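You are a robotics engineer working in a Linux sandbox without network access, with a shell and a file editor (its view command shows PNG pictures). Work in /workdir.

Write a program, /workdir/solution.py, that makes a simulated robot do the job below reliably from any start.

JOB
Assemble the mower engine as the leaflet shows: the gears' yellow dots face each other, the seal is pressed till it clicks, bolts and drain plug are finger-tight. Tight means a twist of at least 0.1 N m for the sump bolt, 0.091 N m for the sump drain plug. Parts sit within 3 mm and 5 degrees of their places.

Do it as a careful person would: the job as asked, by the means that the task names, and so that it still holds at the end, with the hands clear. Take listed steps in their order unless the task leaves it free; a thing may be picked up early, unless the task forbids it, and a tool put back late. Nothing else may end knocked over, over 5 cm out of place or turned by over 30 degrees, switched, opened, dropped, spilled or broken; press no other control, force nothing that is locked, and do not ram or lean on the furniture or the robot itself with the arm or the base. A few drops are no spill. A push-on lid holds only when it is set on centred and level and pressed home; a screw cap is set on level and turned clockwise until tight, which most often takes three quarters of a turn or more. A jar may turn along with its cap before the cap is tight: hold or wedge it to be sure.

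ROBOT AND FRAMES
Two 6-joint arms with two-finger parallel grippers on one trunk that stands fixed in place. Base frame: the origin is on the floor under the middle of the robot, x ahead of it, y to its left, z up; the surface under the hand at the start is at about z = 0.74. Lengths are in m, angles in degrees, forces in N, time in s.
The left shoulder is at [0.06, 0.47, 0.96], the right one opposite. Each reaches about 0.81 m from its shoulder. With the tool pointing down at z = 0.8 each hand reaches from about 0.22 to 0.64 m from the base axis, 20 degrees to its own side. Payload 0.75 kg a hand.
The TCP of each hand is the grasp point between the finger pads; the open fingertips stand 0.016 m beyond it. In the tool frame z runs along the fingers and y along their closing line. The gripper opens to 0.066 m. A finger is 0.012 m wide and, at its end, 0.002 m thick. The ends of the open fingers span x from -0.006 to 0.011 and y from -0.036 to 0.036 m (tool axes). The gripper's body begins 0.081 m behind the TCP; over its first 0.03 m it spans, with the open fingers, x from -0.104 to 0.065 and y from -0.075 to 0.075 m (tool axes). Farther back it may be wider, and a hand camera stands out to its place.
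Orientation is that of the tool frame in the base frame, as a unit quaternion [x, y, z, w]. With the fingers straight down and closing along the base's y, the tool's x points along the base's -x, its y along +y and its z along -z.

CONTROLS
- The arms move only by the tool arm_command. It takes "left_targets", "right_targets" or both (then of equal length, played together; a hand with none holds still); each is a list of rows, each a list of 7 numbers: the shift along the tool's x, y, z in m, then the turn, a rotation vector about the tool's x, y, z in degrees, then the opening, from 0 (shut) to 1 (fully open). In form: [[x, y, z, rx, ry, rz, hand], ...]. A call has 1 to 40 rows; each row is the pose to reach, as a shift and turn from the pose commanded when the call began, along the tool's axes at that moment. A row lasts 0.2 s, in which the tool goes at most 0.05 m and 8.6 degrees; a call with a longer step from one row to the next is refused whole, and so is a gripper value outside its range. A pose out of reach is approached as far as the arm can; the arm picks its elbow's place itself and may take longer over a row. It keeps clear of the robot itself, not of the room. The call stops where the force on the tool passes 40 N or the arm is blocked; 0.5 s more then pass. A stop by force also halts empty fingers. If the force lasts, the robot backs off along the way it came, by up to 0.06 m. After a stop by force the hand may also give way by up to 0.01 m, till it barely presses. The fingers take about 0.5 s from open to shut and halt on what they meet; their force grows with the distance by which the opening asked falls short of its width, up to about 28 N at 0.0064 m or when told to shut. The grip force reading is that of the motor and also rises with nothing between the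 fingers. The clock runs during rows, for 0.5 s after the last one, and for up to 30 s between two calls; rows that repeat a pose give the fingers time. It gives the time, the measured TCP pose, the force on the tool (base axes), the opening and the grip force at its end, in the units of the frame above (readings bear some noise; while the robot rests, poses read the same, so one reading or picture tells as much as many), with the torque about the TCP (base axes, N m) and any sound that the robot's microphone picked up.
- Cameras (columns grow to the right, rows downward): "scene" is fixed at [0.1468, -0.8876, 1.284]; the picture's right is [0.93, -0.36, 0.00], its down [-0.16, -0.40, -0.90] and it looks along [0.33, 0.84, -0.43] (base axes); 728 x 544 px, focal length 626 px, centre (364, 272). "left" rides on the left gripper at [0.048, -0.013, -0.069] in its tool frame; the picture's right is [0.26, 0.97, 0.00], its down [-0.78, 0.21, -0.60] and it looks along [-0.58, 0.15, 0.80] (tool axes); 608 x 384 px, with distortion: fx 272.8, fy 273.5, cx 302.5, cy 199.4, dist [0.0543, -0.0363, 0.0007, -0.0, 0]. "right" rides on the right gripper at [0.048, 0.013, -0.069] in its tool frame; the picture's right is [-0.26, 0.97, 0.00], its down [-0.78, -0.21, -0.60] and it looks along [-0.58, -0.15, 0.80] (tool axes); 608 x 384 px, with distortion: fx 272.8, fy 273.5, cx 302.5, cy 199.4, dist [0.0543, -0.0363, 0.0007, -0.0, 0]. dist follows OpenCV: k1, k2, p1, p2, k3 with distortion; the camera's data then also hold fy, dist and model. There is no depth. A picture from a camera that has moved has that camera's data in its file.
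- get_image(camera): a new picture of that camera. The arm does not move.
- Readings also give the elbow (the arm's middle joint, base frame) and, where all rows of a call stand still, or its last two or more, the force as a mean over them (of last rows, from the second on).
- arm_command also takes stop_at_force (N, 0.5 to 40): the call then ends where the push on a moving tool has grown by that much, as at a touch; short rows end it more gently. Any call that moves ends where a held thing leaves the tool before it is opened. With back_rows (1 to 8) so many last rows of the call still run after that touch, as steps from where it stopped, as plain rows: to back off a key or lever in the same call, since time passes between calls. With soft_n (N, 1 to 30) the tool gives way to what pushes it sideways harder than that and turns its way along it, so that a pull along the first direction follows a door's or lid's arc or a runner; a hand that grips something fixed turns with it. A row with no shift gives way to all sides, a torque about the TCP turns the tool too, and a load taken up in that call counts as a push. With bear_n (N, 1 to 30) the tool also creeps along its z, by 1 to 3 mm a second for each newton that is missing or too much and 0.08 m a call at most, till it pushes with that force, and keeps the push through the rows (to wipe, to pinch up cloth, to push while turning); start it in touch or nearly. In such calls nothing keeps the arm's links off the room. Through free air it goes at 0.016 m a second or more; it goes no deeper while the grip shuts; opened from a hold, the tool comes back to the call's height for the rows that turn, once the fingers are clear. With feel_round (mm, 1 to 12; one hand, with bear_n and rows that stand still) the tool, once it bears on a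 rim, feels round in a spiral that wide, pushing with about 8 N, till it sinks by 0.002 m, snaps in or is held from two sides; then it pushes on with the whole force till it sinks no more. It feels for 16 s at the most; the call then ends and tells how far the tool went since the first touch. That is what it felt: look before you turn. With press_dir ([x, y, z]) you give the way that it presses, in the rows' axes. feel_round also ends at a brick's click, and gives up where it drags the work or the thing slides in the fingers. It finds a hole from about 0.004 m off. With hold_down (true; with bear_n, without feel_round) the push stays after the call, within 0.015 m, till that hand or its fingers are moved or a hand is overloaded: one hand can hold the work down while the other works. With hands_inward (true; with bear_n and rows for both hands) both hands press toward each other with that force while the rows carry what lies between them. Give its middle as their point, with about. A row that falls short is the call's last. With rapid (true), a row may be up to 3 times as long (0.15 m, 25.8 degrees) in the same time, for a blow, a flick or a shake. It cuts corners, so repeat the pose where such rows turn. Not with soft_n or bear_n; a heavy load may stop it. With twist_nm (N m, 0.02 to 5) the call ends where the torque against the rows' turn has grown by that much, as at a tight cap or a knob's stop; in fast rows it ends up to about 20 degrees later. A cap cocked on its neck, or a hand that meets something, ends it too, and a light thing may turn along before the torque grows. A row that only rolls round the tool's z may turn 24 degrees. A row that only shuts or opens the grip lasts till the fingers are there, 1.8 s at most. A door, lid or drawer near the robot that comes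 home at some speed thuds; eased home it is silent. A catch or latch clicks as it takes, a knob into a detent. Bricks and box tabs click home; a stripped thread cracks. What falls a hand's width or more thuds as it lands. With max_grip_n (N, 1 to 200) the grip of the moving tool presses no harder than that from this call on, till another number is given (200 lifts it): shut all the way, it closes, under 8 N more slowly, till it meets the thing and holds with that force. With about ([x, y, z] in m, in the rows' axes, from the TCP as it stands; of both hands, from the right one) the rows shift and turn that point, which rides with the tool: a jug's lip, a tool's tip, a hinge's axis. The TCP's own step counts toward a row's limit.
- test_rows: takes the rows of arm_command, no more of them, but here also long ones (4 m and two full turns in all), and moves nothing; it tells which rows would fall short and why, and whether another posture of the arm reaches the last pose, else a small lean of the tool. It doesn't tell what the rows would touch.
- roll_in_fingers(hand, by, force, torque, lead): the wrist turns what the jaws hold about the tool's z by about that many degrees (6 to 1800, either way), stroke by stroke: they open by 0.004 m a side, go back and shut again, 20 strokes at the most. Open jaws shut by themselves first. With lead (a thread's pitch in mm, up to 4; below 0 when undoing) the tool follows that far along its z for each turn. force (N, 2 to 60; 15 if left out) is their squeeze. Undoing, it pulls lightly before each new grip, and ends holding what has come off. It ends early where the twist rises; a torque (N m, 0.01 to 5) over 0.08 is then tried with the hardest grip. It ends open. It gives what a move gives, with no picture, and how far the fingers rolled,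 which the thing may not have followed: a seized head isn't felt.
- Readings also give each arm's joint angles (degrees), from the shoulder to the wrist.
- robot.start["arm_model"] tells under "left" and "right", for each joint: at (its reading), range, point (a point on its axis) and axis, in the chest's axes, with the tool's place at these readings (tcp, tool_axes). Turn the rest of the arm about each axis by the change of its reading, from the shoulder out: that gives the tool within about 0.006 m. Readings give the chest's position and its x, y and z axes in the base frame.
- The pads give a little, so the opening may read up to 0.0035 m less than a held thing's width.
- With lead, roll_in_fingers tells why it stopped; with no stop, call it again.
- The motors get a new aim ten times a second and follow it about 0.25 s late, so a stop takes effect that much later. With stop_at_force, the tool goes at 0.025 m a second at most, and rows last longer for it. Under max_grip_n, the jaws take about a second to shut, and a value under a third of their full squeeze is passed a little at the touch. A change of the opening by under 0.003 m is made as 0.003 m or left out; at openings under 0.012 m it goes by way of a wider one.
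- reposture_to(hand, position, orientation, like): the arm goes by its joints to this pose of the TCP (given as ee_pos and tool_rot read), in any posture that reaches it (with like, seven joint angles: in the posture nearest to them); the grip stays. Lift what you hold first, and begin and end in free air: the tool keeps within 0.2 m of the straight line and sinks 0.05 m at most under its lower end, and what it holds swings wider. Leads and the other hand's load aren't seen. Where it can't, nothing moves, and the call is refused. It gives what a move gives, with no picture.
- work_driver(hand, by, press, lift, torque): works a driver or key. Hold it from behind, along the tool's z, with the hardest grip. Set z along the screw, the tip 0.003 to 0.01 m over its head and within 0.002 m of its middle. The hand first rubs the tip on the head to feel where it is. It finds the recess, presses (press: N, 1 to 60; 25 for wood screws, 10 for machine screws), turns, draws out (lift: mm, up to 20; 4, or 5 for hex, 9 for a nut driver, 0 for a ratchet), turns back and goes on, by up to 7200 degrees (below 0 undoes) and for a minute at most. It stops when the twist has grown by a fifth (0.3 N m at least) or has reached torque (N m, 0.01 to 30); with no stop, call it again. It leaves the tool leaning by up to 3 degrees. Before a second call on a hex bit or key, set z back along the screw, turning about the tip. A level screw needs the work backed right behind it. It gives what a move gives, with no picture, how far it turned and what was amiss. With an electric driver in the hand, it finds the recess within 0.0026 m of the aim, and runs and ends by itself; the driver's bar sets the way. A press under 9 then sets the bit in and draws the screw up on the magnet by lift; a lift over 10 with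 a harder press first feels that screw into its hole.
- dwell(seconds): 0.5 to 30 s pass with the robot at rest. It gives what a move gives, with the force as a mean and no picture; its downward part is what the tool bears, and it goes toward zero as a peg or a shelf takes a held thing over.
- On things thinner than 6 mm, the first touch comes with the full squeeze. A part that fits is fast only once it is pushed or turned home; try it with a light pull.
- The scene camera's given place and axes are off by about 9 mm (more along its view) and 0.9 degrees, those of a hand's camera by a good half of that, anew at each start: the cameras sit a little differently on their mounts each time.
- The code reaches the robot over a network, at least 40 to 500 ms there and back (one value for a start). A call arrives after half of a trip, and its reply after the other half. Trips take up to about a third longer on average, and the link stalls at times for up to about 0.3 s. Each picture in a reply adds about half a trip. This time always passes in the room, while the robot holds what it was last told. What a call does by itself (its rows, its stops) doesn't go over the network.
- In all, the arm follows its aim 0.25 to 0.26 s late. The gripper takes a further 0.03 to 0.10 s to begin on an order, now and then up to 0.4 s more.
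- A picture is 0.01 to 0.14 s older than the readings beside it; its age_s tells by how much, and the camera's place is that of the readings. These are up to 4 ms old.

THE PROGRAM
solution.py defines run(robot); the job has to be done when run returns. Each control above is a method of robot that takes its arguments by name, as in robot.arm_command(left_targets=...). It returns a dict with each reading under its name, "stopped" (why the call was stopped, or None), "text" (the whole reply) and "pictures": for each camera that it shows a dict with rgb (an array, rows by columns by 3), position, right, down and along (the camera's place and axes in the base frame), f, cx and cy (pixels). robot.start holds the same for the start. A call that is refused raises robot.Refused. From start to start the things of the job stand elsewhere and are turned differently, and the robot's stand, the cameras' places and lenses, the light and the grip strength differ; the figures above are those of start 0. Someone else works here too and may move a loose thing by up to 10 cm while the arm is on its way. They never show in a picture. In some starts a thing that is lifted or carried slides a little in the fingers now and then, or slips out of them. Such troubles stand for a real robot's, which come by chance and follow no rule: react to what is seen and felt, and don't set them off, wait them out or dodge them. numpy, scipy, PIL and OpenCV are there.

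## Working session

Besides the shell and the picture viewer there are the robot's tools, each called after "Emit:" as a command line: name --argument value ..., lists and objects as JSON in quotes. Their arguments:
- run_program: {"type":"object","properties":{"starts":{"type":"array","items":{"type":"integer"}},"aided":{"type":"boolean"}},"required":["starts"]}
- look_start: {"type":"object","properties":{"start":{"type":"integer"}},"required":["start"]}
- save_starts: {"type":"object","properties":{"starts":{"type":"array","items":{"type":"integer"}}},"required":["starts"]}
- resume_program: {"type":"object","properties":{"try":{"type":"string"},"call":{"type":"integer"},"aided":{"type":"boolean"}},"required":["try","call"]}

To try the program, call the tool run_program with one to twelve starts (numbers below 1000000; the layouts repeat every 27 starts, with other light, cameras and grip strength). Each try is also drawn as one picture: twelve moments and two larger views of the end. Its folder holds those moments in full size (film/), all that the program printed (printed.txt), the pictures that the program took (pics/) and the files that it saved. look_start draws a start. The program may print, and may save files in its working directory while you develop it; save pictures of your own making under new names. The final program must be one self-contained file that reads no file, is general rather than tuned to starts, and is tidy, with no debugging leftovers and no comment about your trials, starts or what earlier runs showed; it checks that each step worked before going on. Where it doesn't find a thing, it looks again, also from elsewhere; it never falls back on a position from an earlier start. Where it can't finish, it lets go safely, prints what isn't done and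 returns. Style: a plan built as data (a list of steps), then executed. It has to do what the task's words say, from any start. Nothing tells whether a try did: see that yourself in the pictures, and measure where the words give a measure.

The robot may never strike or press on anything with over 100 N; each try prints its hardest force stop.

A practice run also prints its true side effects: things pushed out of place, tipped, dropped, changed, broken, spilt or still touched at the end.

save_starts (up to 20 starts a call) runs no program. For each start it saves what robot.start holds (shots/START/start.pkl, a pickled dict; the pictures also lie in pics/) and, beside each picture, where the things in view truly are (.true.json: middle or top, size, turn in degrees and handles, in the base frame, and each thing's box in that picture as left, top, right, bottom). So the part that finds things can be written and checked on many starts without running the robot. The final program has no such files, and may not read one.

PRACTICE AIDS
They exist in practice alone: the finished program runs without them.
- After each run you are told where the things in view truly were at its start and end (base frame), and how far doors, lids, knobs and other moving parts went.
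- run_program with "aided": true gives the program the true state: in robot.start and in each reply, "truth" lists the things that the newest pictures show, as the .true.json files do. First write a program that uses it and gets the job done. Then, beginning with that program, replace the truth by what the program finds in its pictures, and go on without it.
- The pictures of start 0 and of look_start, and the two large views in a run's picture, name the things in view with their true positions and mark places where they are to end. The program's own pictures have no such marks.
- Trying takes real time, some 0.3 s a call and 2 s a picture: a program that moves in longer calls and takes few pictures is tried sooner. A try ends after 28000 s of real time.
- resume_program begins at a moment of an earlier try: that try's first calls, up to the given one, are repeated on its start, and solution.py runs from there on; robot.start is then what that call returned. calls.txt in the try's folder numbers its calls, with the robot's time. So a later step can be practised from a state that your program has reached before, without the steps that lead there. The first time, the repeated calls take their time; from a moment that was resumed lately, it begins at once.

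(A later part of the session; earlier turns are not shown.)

```bash
cd /workdir/dev; cat src/c_arm.py; cat lib.py | head -150; cat sol.sh; ls -la /workdir/runs | tail -12
```

```text
# ---------------------------------------------------------------------------- arms

OPEN, SHOULDER = 66 * MM, np.eye(6)[1]
FINGER = np.array([(9.0, 0, 15.2), (-0.3, 0, 14.9), (-1.7, 0, 13.2), (8.8, 2.1, 14.2), (-1.2, 2.1, 13.6),
                   (-22.8, 5.9, -45.5), (20, 5, -40), (20.6, 27.7, -44.4), (-14, 24, -45),
                   (-26, 8, -60), (14, 8, -60), (15, 30, -60), (-18, 30, -60)]) * MM


def finger_corners(width):
    """The corners of the two fingers in the tool's frame."""
    return [(FINGER + [0, width / 2, 0]) * [1, side, 1] for side in (1, -1)]


def eased(count):
    return [t * t * (3 - 2 * t) for t in np.arange(1, count + 1) / count]


class Arm:
    """One arm with its camera. Its poses are true ones, by way of the calibrated errors."""

    # joint zeros, camera's place and turn, give under weight, base's place and lean, link lengths
    SPREAD = np.r_[np.array([0.7, 0.7, 0.7, 4, 3, 2]) * DEG, [5 * MM] * 3, np.array([0.5, 0.5, 0.1]) * DEG,
                   np.array([0.1, 0.15, 0.1]) * DEG, [2 * MM] * 3, [0.3 * DEG] * 2, [1 * MM] * 2]
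    # how far a joint trails its aim, how much it gives to a N m, and how its resting place scatters
    PLAY = np.array([0.15, 0.75, 0.38, 0.15, 0.17, 0.15]) * DEG
    GIVE = np.array([0, 0.195, 0.08, 0.5, 0.5, 0]) * DEG
    SPRING = np.array([1.3, 0.26, 0.14, 3, 0.8, 3]) * DEG
    SCATTER = np.array([0.06, 0.1, 0.11, 0.08, 0.13, 0.1]) * DEG
    # the torque (N m) against which the shoulder still rises freely
    STRENGTH = 9.35

    def __init__(self, robot, hand):
        self.robot, self.hand = robot, hand
        self.side = -1 if hand == 'left' else 1
        self.chain = Chain(self.side, np.array([0.06, -0.47 * self.side, 0.96]))
        self.errors, self.tips, self.wood, self.heard = np.zeros(len(self.SPREAD)), np.eye(4), None, ''
        self.read(robot.start)
        self.mount = inverse(self.chain.forward(self.q)) @ View(robot.start['pictures'][hand]).T
        self.aim, self.sure, self.opening, self.burden = self.q.copy(), False, OPEN, 0.0
        self.leads = np.array([-self.PLAY, self.PLAY])

    def read(self, reply):
        self.q = self.chain.from_reply(reply, self.hand)
        self.width = reply[self.hand + '_gripper_width']
        self.force = np.array(reply[self.hand + '_contact_force'])
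        self.heard += str(reply.get('heard') or '')
        return reply

    def hand_pose(self, q, e):
        bent = q + e[:6] + np.r_[0, e[12:14], 0, e[14], 0] * self.chain.weight(q)
        T = turned(self.chain.links(bent, e[20:22])[0], rot([e[18], e[19], 0]), self.chain.shoulder)
        return shifted(T, e[15:18])

    def camera_pose(self, q, errors=None):
        e = self.errors if errors is None else errors
        return self.hand_pose(q, e) @ nudged(self.mount, e[6:12])

    def tool_pose(self, q):
        return self.hand_pose(q, self.errors) @ self.tips

    @property
    def tool(self):
        return self.tool_pose(self.q)

    @property
    def strained(self):
        return self.chain.strain(self.q, self.tool, self.burden) > self.STRENGTH

    def joints_for(self, T):
        """The readings at which the tool truly has this pose; None out of reach."""
        q = self.rough_joints(T)
        if self.chain.leeway(q) < -5 * DEG:
            return None
        for _ in range(3):
            q = q + np.linalg.solve(self.chain.jacobian(q + self.errors[:6]), gap(self.tool_pose(q), T))
        return q if self.chain.leeway(q) > 0 and norm(gap(self.tool_pose(q), T)) < 1e-4 else None

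    def rough_joints(self, T):
        moved = T.copy()
        moved[..., :3, 3] -= self.errors[15:18] + T[..., :3, 2] * self.tips[2, 3]
        return self.chain.backward(moved) - self.errors[:6]

    def sag(self, q):
        """The joints give twice as much to a load as to the weight that their motors know of."""
        return -self.GIVE * self.chain.weight(q, 2 * self.burden)

    def rows_between(self, a, b):
        way = gap(self.chain.forward(a), self.chain.forward(b))
        rolls_only = np.abs(a - b)[:5].max() < 1e-9
        return max(norm(way[:3]) / 0.042, norm(way[3:]) / ((18 if rolls_only else 7.5) * DEG), np.abs(a - b).max() / (18 * DEG), 1e-6)

    def bridged(self, aims):
        """These aims, with more between those that are too far apart for one row."""
        return [q for a, b in zip([self.aim, *aims], aims) for q in np.linspace(a, b, int(self.rows_between(a, b) / 1.1) + 2)[1:]]

    def send(self, aims, opening=None, **options):
        """Plays joint aims as rows; says whether all of them ran."""
        aims, opening = self.bridged(aims), self.opening if opening is None else opening
        for first in range(0, len(aims), 40):
            back = inverse(self.chain.forward(self.aim))
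            steps = [back @ self.chain.forward(q) for q in aims[first:first + 40]]
            rows = [[*map(float, T[:3, 3]), *map(float, rotvec(T[:3, :3]) / DEG), float(np.clip(opening / OPEN, 0, 1))]
                    for T in steps]
            self.reply = self.read(self.robot.arm_command(**{self.hand + '_targets': rows}, **options))
            self.aim, self.opening = aims[first:first + 40][-1], opening
            trace(self)  #dev
            if self.reply['stopped'] or 'out of reach' in self.reply['text']:
                self.aim, self.sure = self.q + self.sag(self.q), False
                return False
        return True

    def resume(self):
        """Makes the commanded pose known again after a stop."""
        if not self.sure:
            self.aim = self.q + self.sag(self.q)
            T = self.chain.forward(self.aim)
            try:
                self.read(self.robot.reposture_to(hand=self.hand, position=T[:3, 3].tolist(),
                                                  orientation=Rotation.from_matrix(T[:3, :3]).as_quat().tolist()))
                self.sure = True
            except self.robot.Refused:
                pass

    def follow(self, path, extra=0.0, free=True, **options):
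        """Leads the joints through these readings, each by as much as its friction asks."""
        self.resume()
        steps = np.diff([self.q, *path], axis=0)
        travel = np.abs(steps).sum(0)
        lead, aims = self.leads.mean(0), []
        for q, step in zip(path, steps):
            lead = np.where((travel > 0.04 * DEG) & (step != 0), np.where(step > 0, self.leads[1], self.leads[0]), lead)
            aims.append(q + self.sag(q) + lead + extra)
        ran = self.send(aims, **options)
        if ran and free:
            short = np.clip(path[-1] - self.q, -0.5 * DEG, 0.5 * DEG) * (travel > 1.5 * DEG)
            self.leads += short * (0.15 * (self.leads == lead) + 0.1)
        return ran

    def paced(self, way, pace):
        """Rows along a close-set way of readings, with a gentle start and end."""
        rows = np.cumsum([0, *map(self.rows_between, way, way[1:])])
        count = int(rows[-1] / pace) + 4
        speeds = np.minimum(np.minimum(np.arange(count), np.arange(count)[::-1]) + 0.7, 3)
        return list(np.array([np.interp(np.cumsum(speeds) / speeds.sum() * rows[-1], rows, joint) for joint in np.transpose(way)]).T)

    def ladder(self, q):
        """Readings from these straight up, or up by the shoulder where the arm cannot."""
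        rungs = [q]
        while len(rungs) < 15:
            higher = self.joints_for(shifted(self.tool_pose(rungs[-1]), UP * 15 * MM))
            steady = higher is not None and np.abs(higher - rungs[-1]).max() < 12 * DEG and higher[2] > min(rungs[-1][2], 28 * DEG)
            rungs.append(higher if steady else rungs[-1] - SHOULDER * 1.5 * DEG)
        return rungs

    def lift(self, rise):
        self.resume()
        self.follow(self.paced(self.ladder(self.q)[:int(rise / (15 * MM) + 1.8)], 0.25))

    def readings(self, poses):
        path = [self.joints_for(T) for T in poses]
        if any(q is None for q in path):
            raise Trouble('the %s arm does not reach' % self.hand)
        return path

    def glide(self, T, speed=0.06, free=True):
        """Goes in a straight line to this pose."""
        self.resume()
        start = self.tool
        way = gap(start, T)
        rows = int(max(norm(way[:3]), norm(way[3:]) * 0.2) / speed / 0.2) + 2
        return self.follow(self.readings([nudged(start, way * t) for t in eased(rows)]), free=free)

    def settle(self, T, point, slack, patience):
        """Trims the pose till it is within slack of T, as seen at a point, by the joints that do it best.

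        The rows of slack weigh a nudge. As the joints come to rest by chance, the slack grows with the tries.
        """
        in_tool, extra = carry(inverse(T), point), np.zeros(6)
        for attempt in range(4 * patience):
            here = self.tool @ pose(in_tool)
            miss = slack @ gap(here, T @ pose(in_tool))
            if norm(miss) < 1 + (attempt / patience) ** 2:
                return
            J = slack @ self.chain.jacobian(self.q + self.errors[:6], here[:3, 3])
            options, stiff = [], self.chain.strain(self.q, here, self.burden) > self.STRENGTH + 0.4
            for chosen in np.array(list(itertools.product((0, 1), repeat=6)))[1:]:
                A = J * chosen
                step = np.linalg.solve(A.T @ A + np.eye(6) / (10 * DEG) ** 2, A.T @ miss)
                if step[1] >= 0 or not stiff:
                    options.append((norm(miss - A @ step) ** 2 + ((A * self.SCATTER) ** 2).sum(), step))
            goal = self.q + min(options, key=lambda option: option[0])[1]
            if not self.follow([goal], extra):
                break
            extra = 0.8 * extra + 0.35 * np.clip(goal - self.q, -0.4 * DEG, 0.4 * DEG)
        raise Trouble('the %s arm is held up' % self.hand)

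    def arc(self, q, point):
        """The nudge of a point of the tool, and the joints' turn, as the shoulder alone lifts it by a metre."""
        nudge = self.chain.jacobian(q + self.errors[:6], point)[:, 1]
        return nudge / nudge[2], SHOULDER / nudge[2]

    def poise(self, T, point, slack, height=3 * MM):
        """Settles just above a pose, on the arc along which the shoulder alone takes a point of the tool down to it."""
        q, = self.readings([T])
        nudge, turn = self.arc(q, point)
        above, upward = self.tool_pose(q + turn * height), np.eye(6)[2]
        self.glide(above, 0.03)
        self.settle(above, point + nudge[:3] * height, slack @ (np.eye(6) - np.outer(nudge - upward, upward)), 10)

    def dip(self, depth):
        """Goes down by the shoulder alone, which strays least."""
        turn = self.arc(self.q, self.tool[:3, 3])[1]
        self.follow([self.q - turn * depth * t for t in eased(6)], free=False)

    def bear(self, T, force, rows=4):
        """Leans on what the tool touches at this pose with a straight force."""
        self.resume()
        q, = self.readings([T])
        torque = self.chain.jacobian(q + self.errors[:6])[:3].T @ force
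        aim = q + self.sag(q) + self.SPRING * torque + self.PLAY * np.tanh(self.SPRING * torque / self.PLAY)
        return self.send([self.aim + (aim - self.aim) * t for t in eased(rows)] + [aim])

    def shove(self, T, most, stray=np.inf):
        """Leans on what lies under the tool, harder whenever it sinks no more, till the tool is down at this pose or strays."""
        for force in range(2, most + 1, 3):
            before = np.inf
            while 0 < (height := self.tool[2, 3] - T[2, 3]) < before - 0.5 * MM:
                ran, before = self.bear(shifted(T, UP * height), -UP * force), height
                note('bear', force, gap(T, self.tool) / SCALE, self.force)  #dev
                if not ran or norm(gap(T, self.tool)[:2]) > stray:
                    return

    def relax(self):
        self.bear(self.tool, np.zeros(3), 3)

    def haul(self, T):
        """Lifts a heavy load to the height of this pose and draws it in till the shoulder has strength to spare.

        Far out the shoulder only creeps, so the elbow does the lifting.
        """
        across = np.cross(UP, unit((T[:3, 3] - self.chain.shoulder) * [1, 1, 0]))
        kept, free = np.vstack([np.r_[across, 0, 0, 0], np.eye(6)[2:]]), [0, 2, 3, 4, 5]
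        for _ in range(250):
            below = T[2, 3] - self.tool[2, 3]
            if not self.strained and below < 12 * MM:
                return
            for rise in (30 * MM, 10 * MM, 0, -10 * MM):
                q, goal = self.q.copy(), shifted(T, UP * min(rise - below, 0))
                for _ in range(3):
                    q[free] += np.linalg.solve((kept @ self.chain.jacobian(q))[:, free], kept @ gap(self.tool_pose(q), goal))
                if self.chain.leeway(q) > -3 * DEG:
                    break
            aim = q + self.sag(q) - SHOULDER * 2.3 * DEG
            if not self.send([self.aim + (aim - self.aim) * t for t in eased(6)] + [aim] * 24):
                break
            note('haul', self.q / DEG, self.tool[2, 3] - T[2, 3], float(self.chain.strain(self.q, self.tool, self.burden)))  #dev
        raise Trouble('the %s arm cannot lift its load' % self.hand)

    def grip(self, opening):
        self.send([self.aim] * 3, opening)

    def pinch(self, width):
        """Shuts the fingers softly. Once they are on their way it asks for a little more, or the motor would add a jolt."""
        self.grip(width + 4 * MM)
        self.opening = width + 0.6 * MM
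        rows = [[0, 0, 0, 0, 0, 0.2, width / OPEN]] + [[0] * 6 + [self.opening / OPEN]] * 3
        self.reply = self.read(self.robot.arm_command(**{self.hand + '_targets': rows}))
        self.sure = self.sure and not self.reply['stopped']

    def roll(self, angle, opening, **options):
        """Sets the fingers, then rolls them clockwise; says whether they got all the way."""
        return self.send([self.aim] * 2 + [self.aim + np.eye(6)[5] * self.side * angle], opening, **options)

    def look(self):
        view = View(self.robot.get_image(camera=self.hand)['pictures'][self.hand])
        seen = self.chain.backward(view.T @ inverse(self.mount))
        if np.abs(seen - self.q).max() > 0.06 * DEG:
            self.q = seen
        view.arm, view.q, view.width = self, self.q.copy(), self.width
        return self.place(view)

    def place(self, view):
        view.tool, view.T = self.tool_pose(view.q), self.camera_pose(view.q)
        view.hide([carry(view.tool, corners) for corners in finger_corners(view.width)])
        return view
"""dev loader: execs the src parts into this module"""
import glob as _g, os as _os, sys, pickle, time
for _f in sorted(_g.glob('/workdir/dev/src/*.py')):
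    exec(compile(open(_f).read(), _f, 'exec'))
np.set_printoptions(precision=2, suppress=True, linewidth=220)
sys.path.insert(0, '/workdir/dev')
from mont import mont
class FakeRobot:
    def __init__(s, start): s.start = start
def dump_views(views, arms, name, **more):
    out = []
    for v in views:
        d = dict(v.__dict__); d['arm'] = v.arm.hand; out.append({k: x for k, x in d.items() if not k.startswith('_')})
    pickle.dump(dict(views=out, arms={a.hand: dict(errors=a.errors, mount=a.mount, **({'tips': a.tips, 'wood': a.wood})) for a in arms}, **more), open(name, 'wb'))
def load_views(name):
    D = pickle.load(open(name, 'rb'))
    R = FakeRobot(pickle.load(open('/workdir/shots/0/start.pkl', 'rb')))
    A = {h: Arm(R, h) for h in ('left', 'right')}
    for h, a in A.items(): a.__dict__.update(D['arms'][h])
    V = []
    for d in D['views']:
        v = View.__new__(View); v.__dict__.update(d); v.arm = A[d['arm']]; V.append(v)
    for a in A.values():
        if a.wood is None and any(v.arm is a for v in V): a.wood = wood_colour([v for v in V if v.arm is a])
    return A, V, D
def overlay(v, things, p, half, n=300, gamma=.7, others=()):
    """crop around p with the things' visible edges drawn"""
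    uv0=v.project(np.array(p,float));r=half/((p-v.eye)@v.T[:3,2])*v.focal[0];k=n/(2*r)
    M=np.array([[k,0,n/2-k*uv0[0]],[0,k,n/2-k*uv0[1]]]);im=cv2.warpAffine(v.rgb,M,(n,n),flags=cv2.INTER_CUBIC)
    im=(255*(im/255)**gamma).astype(np.uint8)
    for t in things:
        s=Sighting(t,v,[o for o in list(things)+list(others) if o is not t],0)
        for u in v.project(carry(t.T,s.points))@M[:,:2].T+M[:,2]:
            if abs(u).max()<5000: cv2.circle(im,tuple(int(x) for x in np.round(u*8)),6,(255,0,255),-1,cv2.LINE_AA,3)
    return im

NAMES={'timing gear':'timing gear','camshaft':'camshaft','governor gear':'governor gear','governor sleeve':'sleeve','thrust washer':'washer','ball bearing':'bearing','dowel pin':'dowel','sump gasket':'gasket','sump cover':'cover','drive pulley':'pulley','oil seal':'seal','sump drain plug':'plug','sump bolt':'bolt'}
def all_truth(n):
    import json
    out=[]
    for f in _g.glob('/workdir/shots/%d/pics/*.true.json'%(n%27)):
        t=json.load(open(f))
        for e in (t if isinstance(t,list) else t['things']):
            if e['name'] in NAMES and not any(o['name']==e['name'] and norm(np.subtract(o['centre'],e['centre']))<.004 for o in out): out.append(e)
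    return out

def report(kind,count,F): pass
def load_shop(n,robot=None):
    A,V,D=load_views(f'/workdir/data/s{n}.pkl');K,bench=pickle.load(open(f'/workdir/data/k{n}.pkl','rb'))
    S=Shop(robot or A['left'].robot)
    for a in S.arms: a.__dict__.update(D['arms'][a.hand]); a.wood=A[a.hand].wood
    S.things=[Thing(*k) for k in K if not(n==2 and k[0]=='gasket stand')];S.bench=bench
    return S
SCALE=np.repeat([MM,DEG],3)
LOG=dict(calls=0,t=0,n=0,robot=None)
def fmt(a):
    if isinstance(a,(float,np.floating)): return '%.2f'%a
    if isinstance(a,np.ndarray): return '['+' '.join('%.1f'%x for x in a.ravel())+']'
    if isinstance(a,Hold): return 'H(%g,%g,%g)'%(a.floor,a.roll,a.askew)
    if isinstance(a,tuple): return '('+' '.join(map(fmt,a))+')'
    return str(a)
def note(*a,view=None,things=()):
    tag=''
    if view is not None:
        LOG['n']+=1;tag=' #%d'%LOG['n'];_os.makedirs('v',exist_ok=True)
        d={k:x for k,x in view.__dict__.items() if k not in('hidden',)};d['arm']=view.arm.hand;d['wood']=view.arm.wood
        pickle.dump((d,[(t.kind,t.T) for t in things],a[0]),open('v/%d.pkl'%LOG['n'],'wb'))
    open('log.txt','a').write('%4d %5.0f '%(LOG['calls'],LOG['t'])+' '.join(map(fmt,a))+tag+'\n')
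class Spy:
    """counts calls, logs stops and sounds"""
    def __init__(s,robot): s.r=robot;s.start=robot.start;s.Refused=robot.Refused;LOG['robot']=s;s.truth=None
    def __getattr__(s,name):
        def call(**k):
            try: r=getattr(s.r,name)(**k)
            except s.Refused as e: note('REFUSED',name,str(e)[:200]);raise
            LOG['calls']+=1;LOG['t']=r.get('t',LOG['t']);s.truth=r.get('truth') or s.truth
            for key in r:
                if (key=='stopped' or key not in s.start and 'mean' not in key and key!='truth') and r[key] and 'torque grew' not in str(r[key]) and 'allow a turn' not in key and 'stopped in' not in key and 'so far' not in key: note(key.upper(),r[key])
            open('texts.txt','a').write('--- %d %s\n%s\n'%(LOG['calls'],name,r['text'] if name!='get_image' else ''))
            return r
        return call
class _A: pass
def load_note(run,n):
    d,th,tag=pickle.load(open(_g.glob('/workdir/runs/%s/v/%d.pkl'%(run,n))[0],'rb'));v=View.__new__(View);v.__dict__.update(d);v.arm=_A();v.arm.wood=d['wood'];v.arm.hand=d['arm']
    v.hide([carry(v.tool,c) for c in finger_corners(v.width)]);return v,[Thing(*t) for t in th],tag
def start_number(): return int(_os.getcwd().split('start')[-1])
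def save_state(S,name):
    keys=('errors','tips','wood','mount','aim','sure','opening','leads','q','width')
    pickle.dump(dict(arms=[{k:getattr(a,k) for k in keys} for a in S.arms],things=[(t.kind,t.T,S.mounted.index(t)+1 if t in S.mounted else 0) for t in S.things],bench=S.bench,calls=LOG['calls'],surveys=S.surveys),open(name,'wb'))
def load_state(name,robot):
    D=pickle.load(open(name,'rb'));S=Shop(FakeRobot(pickle.load(open('/workdir/shots/0/start.pkl','rb'))));S.robot=robot;S.bench=D['bench'];LOG['calls']=D['calls'];S.surveys=D.get('surveys',1)
    for a,d in zip(S.arms,D['arms']): a.__dict__.update(d);a.robot=robot
    S.busy=None
    for k,T,m in sorted(D['things'],key=lambda e:e[2]):
        S.things.append(Thing(k,T))
        if m: S.mounted.append(S.things[-1])
    return S
def keep(S,views):
    dump_views(views,S.arms,'survey%d.pkl'%S.surveys)
    pickle.dump(([(k.kind,k.T,k.score) for k in S.things],S.bench),open('known%d.pkl'%S.surveys,'wb'))
T0=time.time()
def true_note(S,i):
    p=S.mounted[-1].middle;E=[e for e in LOG['robot'].truth or [] if NAMES.get(e['name'])==PLAN[i].kind and norm(np.subtract(e['centre'],p))<.03]
    for e in E: note('true',PLAN[i].kind,'z %.1f'%(e['centre'][2]/MM-p[2]/MM),'yaw',e['yaw'],'tilt',e['tilt'],'engine %.1f'%(bearing(S.place_of(PLAN[0],0)[:,0])/DEG))
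def drive(robot,state=None,steps=range(17)):
    """dev driver: from a saved state (resume), the saved survey of this start, or a new survey"""
    import traceback
    n=start_number();fails=0
    if state: S=load_state('/workdir/runs/%s.pkl'%state,Spy(robot))
    elif _os.path.exists('/workdir/data/k%d.pkl'%n):
        S=load_shop(n,Spy(robot));S.surveys=1
        for a in S.arms: a.resume(); a.follow(a.paced(np.linspace(a.q,station(a,*PARK),20),1.)+[station(a,*PARK)])
    else:
        S=Shop(Spy(robot));S.get_ready();note('ready',len(S.things),*[(t.kind,t.score) for t in S.things if t.score<.85])
    for i in steps:
        note('=====',i,PLAN[i].kind,'real %d cpu %d'%(time.time()-T0,time.process_time()));save_state(S,'s%d.pkl'%i)
        try: S.carry_out(len(S.mounted),PLAN[i]);true_note(S,i)
        except Exception as e:
            note('FAIL',e if isinstance(e,Trouble) else traceback.format_exc()[-700:]);print('failed',i,PLAN[i].kind,e);fails+=1
            if fails>2 or i==9: return S
            try: S.free_hands()
            except Trouble: return S
    note('===== end');save_state(S,'s%d.pkl'%(i+1));S.park(S.arms);return S
def trace(a):
    open('trace.txt','a').write(' '.join('%.5f'%x for x in np.r_[LOG['calls'],a.side,a.q,a.aim,a.force,a.reply[a.hand+'_wrist_torque'],a.burden])+'\n')
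#!/bin/bash
# sol.sh 'python body of run'
cat > /workdir/solution.py <<X
import sys; sys.path.insert(0,'/workdir/dev')
import os; os.environ['OMP_NUM_THREADS']=os.environ['OPENBLAS_NUM_THREADS']='1'
from lib import *
def run(robot):
    $1
X
drwxr-xr-x   4 agent agent 4096 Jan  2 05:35 054_start49
drwxr-xr-x   4 agent agent 4096 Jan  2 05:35 054_start50
drwxr-xr-x   4 agent agent 4096 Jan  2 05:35 054_start51
drwxr-xr-x   4 agent agent 4096 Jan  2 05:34 054_start52
drwxr-xr-x   5 agent agent 4096 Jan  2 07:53 055_start19
drwxr-xr-x   5 agent agent 4096 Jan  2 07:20 055_start2
drwxr-xr-x   5 agent agent 4096 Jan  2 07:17 055_start43
drwxr-xr-x   5 agent agent 4096 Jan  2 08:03 055_start45
drwxr-xr-x   5 agent agent 4096 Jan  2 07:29 055_start48
drwxr-xr-x   5 agent agent 4096 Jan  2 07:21 055_start49
drwxr-xr-x   5 agent agent 4096 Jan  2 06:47 055_start50
drwxr-xr-x   5 agent agent 4096 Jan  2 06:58 055_start52
```

```bash
cd /workdir/dev; ./sol.sh "pass"
```

```text
(no output)
```

Emit:
run_program --starts '[2]' --aided true

```text
start 2: the simulator could not run this start; take another
```

Emit:
run_program --starts '[3]' --aided true

```text
start 3: the program ran to its end; ended at 0 s after 0 calls; force stops 0; side effects: none; picture: runs/057_start3/film.png
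truly, at the start (base frame, m): timing gear middle [0.431, -0.2, 0.747], turned -153.0 degrees; camshaft middle [0.643, -0.378, 0.778], turned 62.0 degrees; governor gear middle [0.609, -0.122, 0.749], turned 91.0 degrees; governor sleeve middle [0.516, -0.434, 0.749], turned 118.0 degrees; thrust washer middle [0.43, -0.125, 0.741], turned -10.0 degrees; ball bearing middle [0.534, 0.173, 0.746], turned -38.0 degrees; dowel pin middle [0.559, -0.444, 0.75], turned 126.0 degrees; dowel pin middle [0.401, -0.267, 0.75], turned -92.0 degrees; sump gasket middle [0.377, 0.305, 0.755], turned -84.0 degrees; sump cover middle [0.664, 0.33, 0.76], turned -114.0 degrees; drive pulley middle [0.327, -0.439, 0.751], turned 175.0 degrees; oil seal middle [0.317, -0.353, 0.744], turned -114.0 degrees; sump drain plug middle [0.337, -0.234, 0.75], turned 18.0 degrees; sump bolt middle [0.427, -0.329, 0.746], turned -43.0 degrees; sump bolt middle [0.452, 0.155, 0.746], turned -86.0 degrees; sump bolt middle [0.357, -0.162, 0.747], turned -169.0 degrees
truly, at the end (base frame, m): timing gear middle [0.431, -0.2, 0.747], turned -153.0 degrees; camshaft middle [0.643, -0.378, 0.778], turned 62.0 degrees; governor gear middle [0.609, -0.122, 0.749], turned 91.0 degrees; governor sleeve middle [0.516, -0.434, 0.749], turned 118.0 degrees; thrust washer middle [0.43, -0.125, 0.741], turned -10.0 degrees; ball bearing middle [0.534, 0.173, 0.746], turned -38.0 degrees; dowel pin middle [0.559, -0.444, 0.75], turned 126.0 degrees; dowel pin middle [0.401, -0.267, 0.75], turned -92.0 degrees; sump gasket middle [0.377, 0.305, 0.755], turned -84.0 degrees; sump cover middle [0.664, 0.33, 0.76], turned -114.0 degrees; drive pulley middle [0.327, -0.439, 0.751], turned 175.0 degrees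; oil seal middle [0.317, -0.353, 0.744], turned -114.0 degrees; sump drain plug middle [0.337, -0.234, 0.75], turned 18.0 degrees; sump bolt middle [0.427, -0.329, 0.746], turned -43.0 degrees; sump bolt middle [0.452, 0.155, 0.746], turned -86.0 degrees; sump bolt middle [0.357, -0.162, 0.747], turned -169.0 degrees
```

```bash
ls /workdir/runs | tail -4; df -h /workdir /tmp | cat; free -m; nproc; ps aux | head -20
```

```text
055_start49
055_start50
055_start52
057_start3
Filesystem      Size  Used Avail Use% Mounted on
/dev/vda        252G   15G   67G  18% /
/dev/vda        252G   15G   67G  18% /
               total        used        free      shared  buff/cache   available
Mem:            3984         433        3425          13         392        3551
Swap:              0           0           0
2
USER       PID %CPU %MEM    VSZ   RSS TTY      STAT START   TIME COMMAND
root         1  0.3  0.4  69568 16808 ?        S<Ll Jan01   7:03 /process_api --firecracker-init --addr 0.0.0.0:2024 --max-ws-buffer-size 32768 --block-local-connections --log-vsock-port 5002 --control-vsock-port 5001 --listen-vsock-port 2024 --tcp-readiness-only --auth-required
root         2  0.0  0.0      0     0 ?        S    Jan01   0:00 [kthreadd]
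root         3  0.0  0.0      0     0 ?        S    Jan01   0:00 [pool_workqueue_release]
root         4  0.0  0.0      0     0 ?        I<   Jan01   0:00 [kworker/R-rcu_gp]
root         5  0.0  0.0      0     0 ?        I<   Jan01   0:00 [kworker/R-sync_wq]
root         6  0.0  0.0      0     0 ?        I<   Jan01   0:00 [kworker/R-kvfree_rcu_reclaim]
root         7  0.0  0.0      0     0 ?        I<   Jan01   0:00 [kworker/R-slub_flushwq]
root         8  0.0  0.0      0     0 ?        I<   Jan01   0:00 [kworker/R-netns]
root        10  0.0  0.0      0     0 ?        I<   Jan01   0:00 [kworker/0:0H-kblockd]
root        13  0.0  0.0      0     0 ?        I<   Jan01   0:00 [kworker/R-mm_percpu_wq]
root        14  0.0  0.0      0     0 ?        S    Jan01   0:00 [ksoftirqd/0]
root        15  0.0  0.0      0     0 ?        I    Jan01   0:14 [rcu_preempt]
root        16  0.0  0.0      0     0 ?        S    Jan01   0:00 [rcu_exp_par_gp_kthread_worker/0]
root        17  0.0  0.0      0     0 ?        S    Jan01   0:00 [rcu_exp_gp_kthread_worker]
root        18  0.0  0.0      0     0 ?        S    Jan01   0:00 [migration/0]
root        19  0.0  0.0      0     0 ?        I<   Jan01   0:00 [kworker/R-vmap_drain]
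root        20  0.0  0.0      0     0 ?        I<   Jan01   0:00 [kworker/R-vmap_drain_helpers]
root        21  0.0  0.0      0     0 ?        S    Jan01   0:00 [cpuhp/0]
root        22  0.0  0.0      0     0 ?        S    Jan01   0:00 [cpuhp/1]
```

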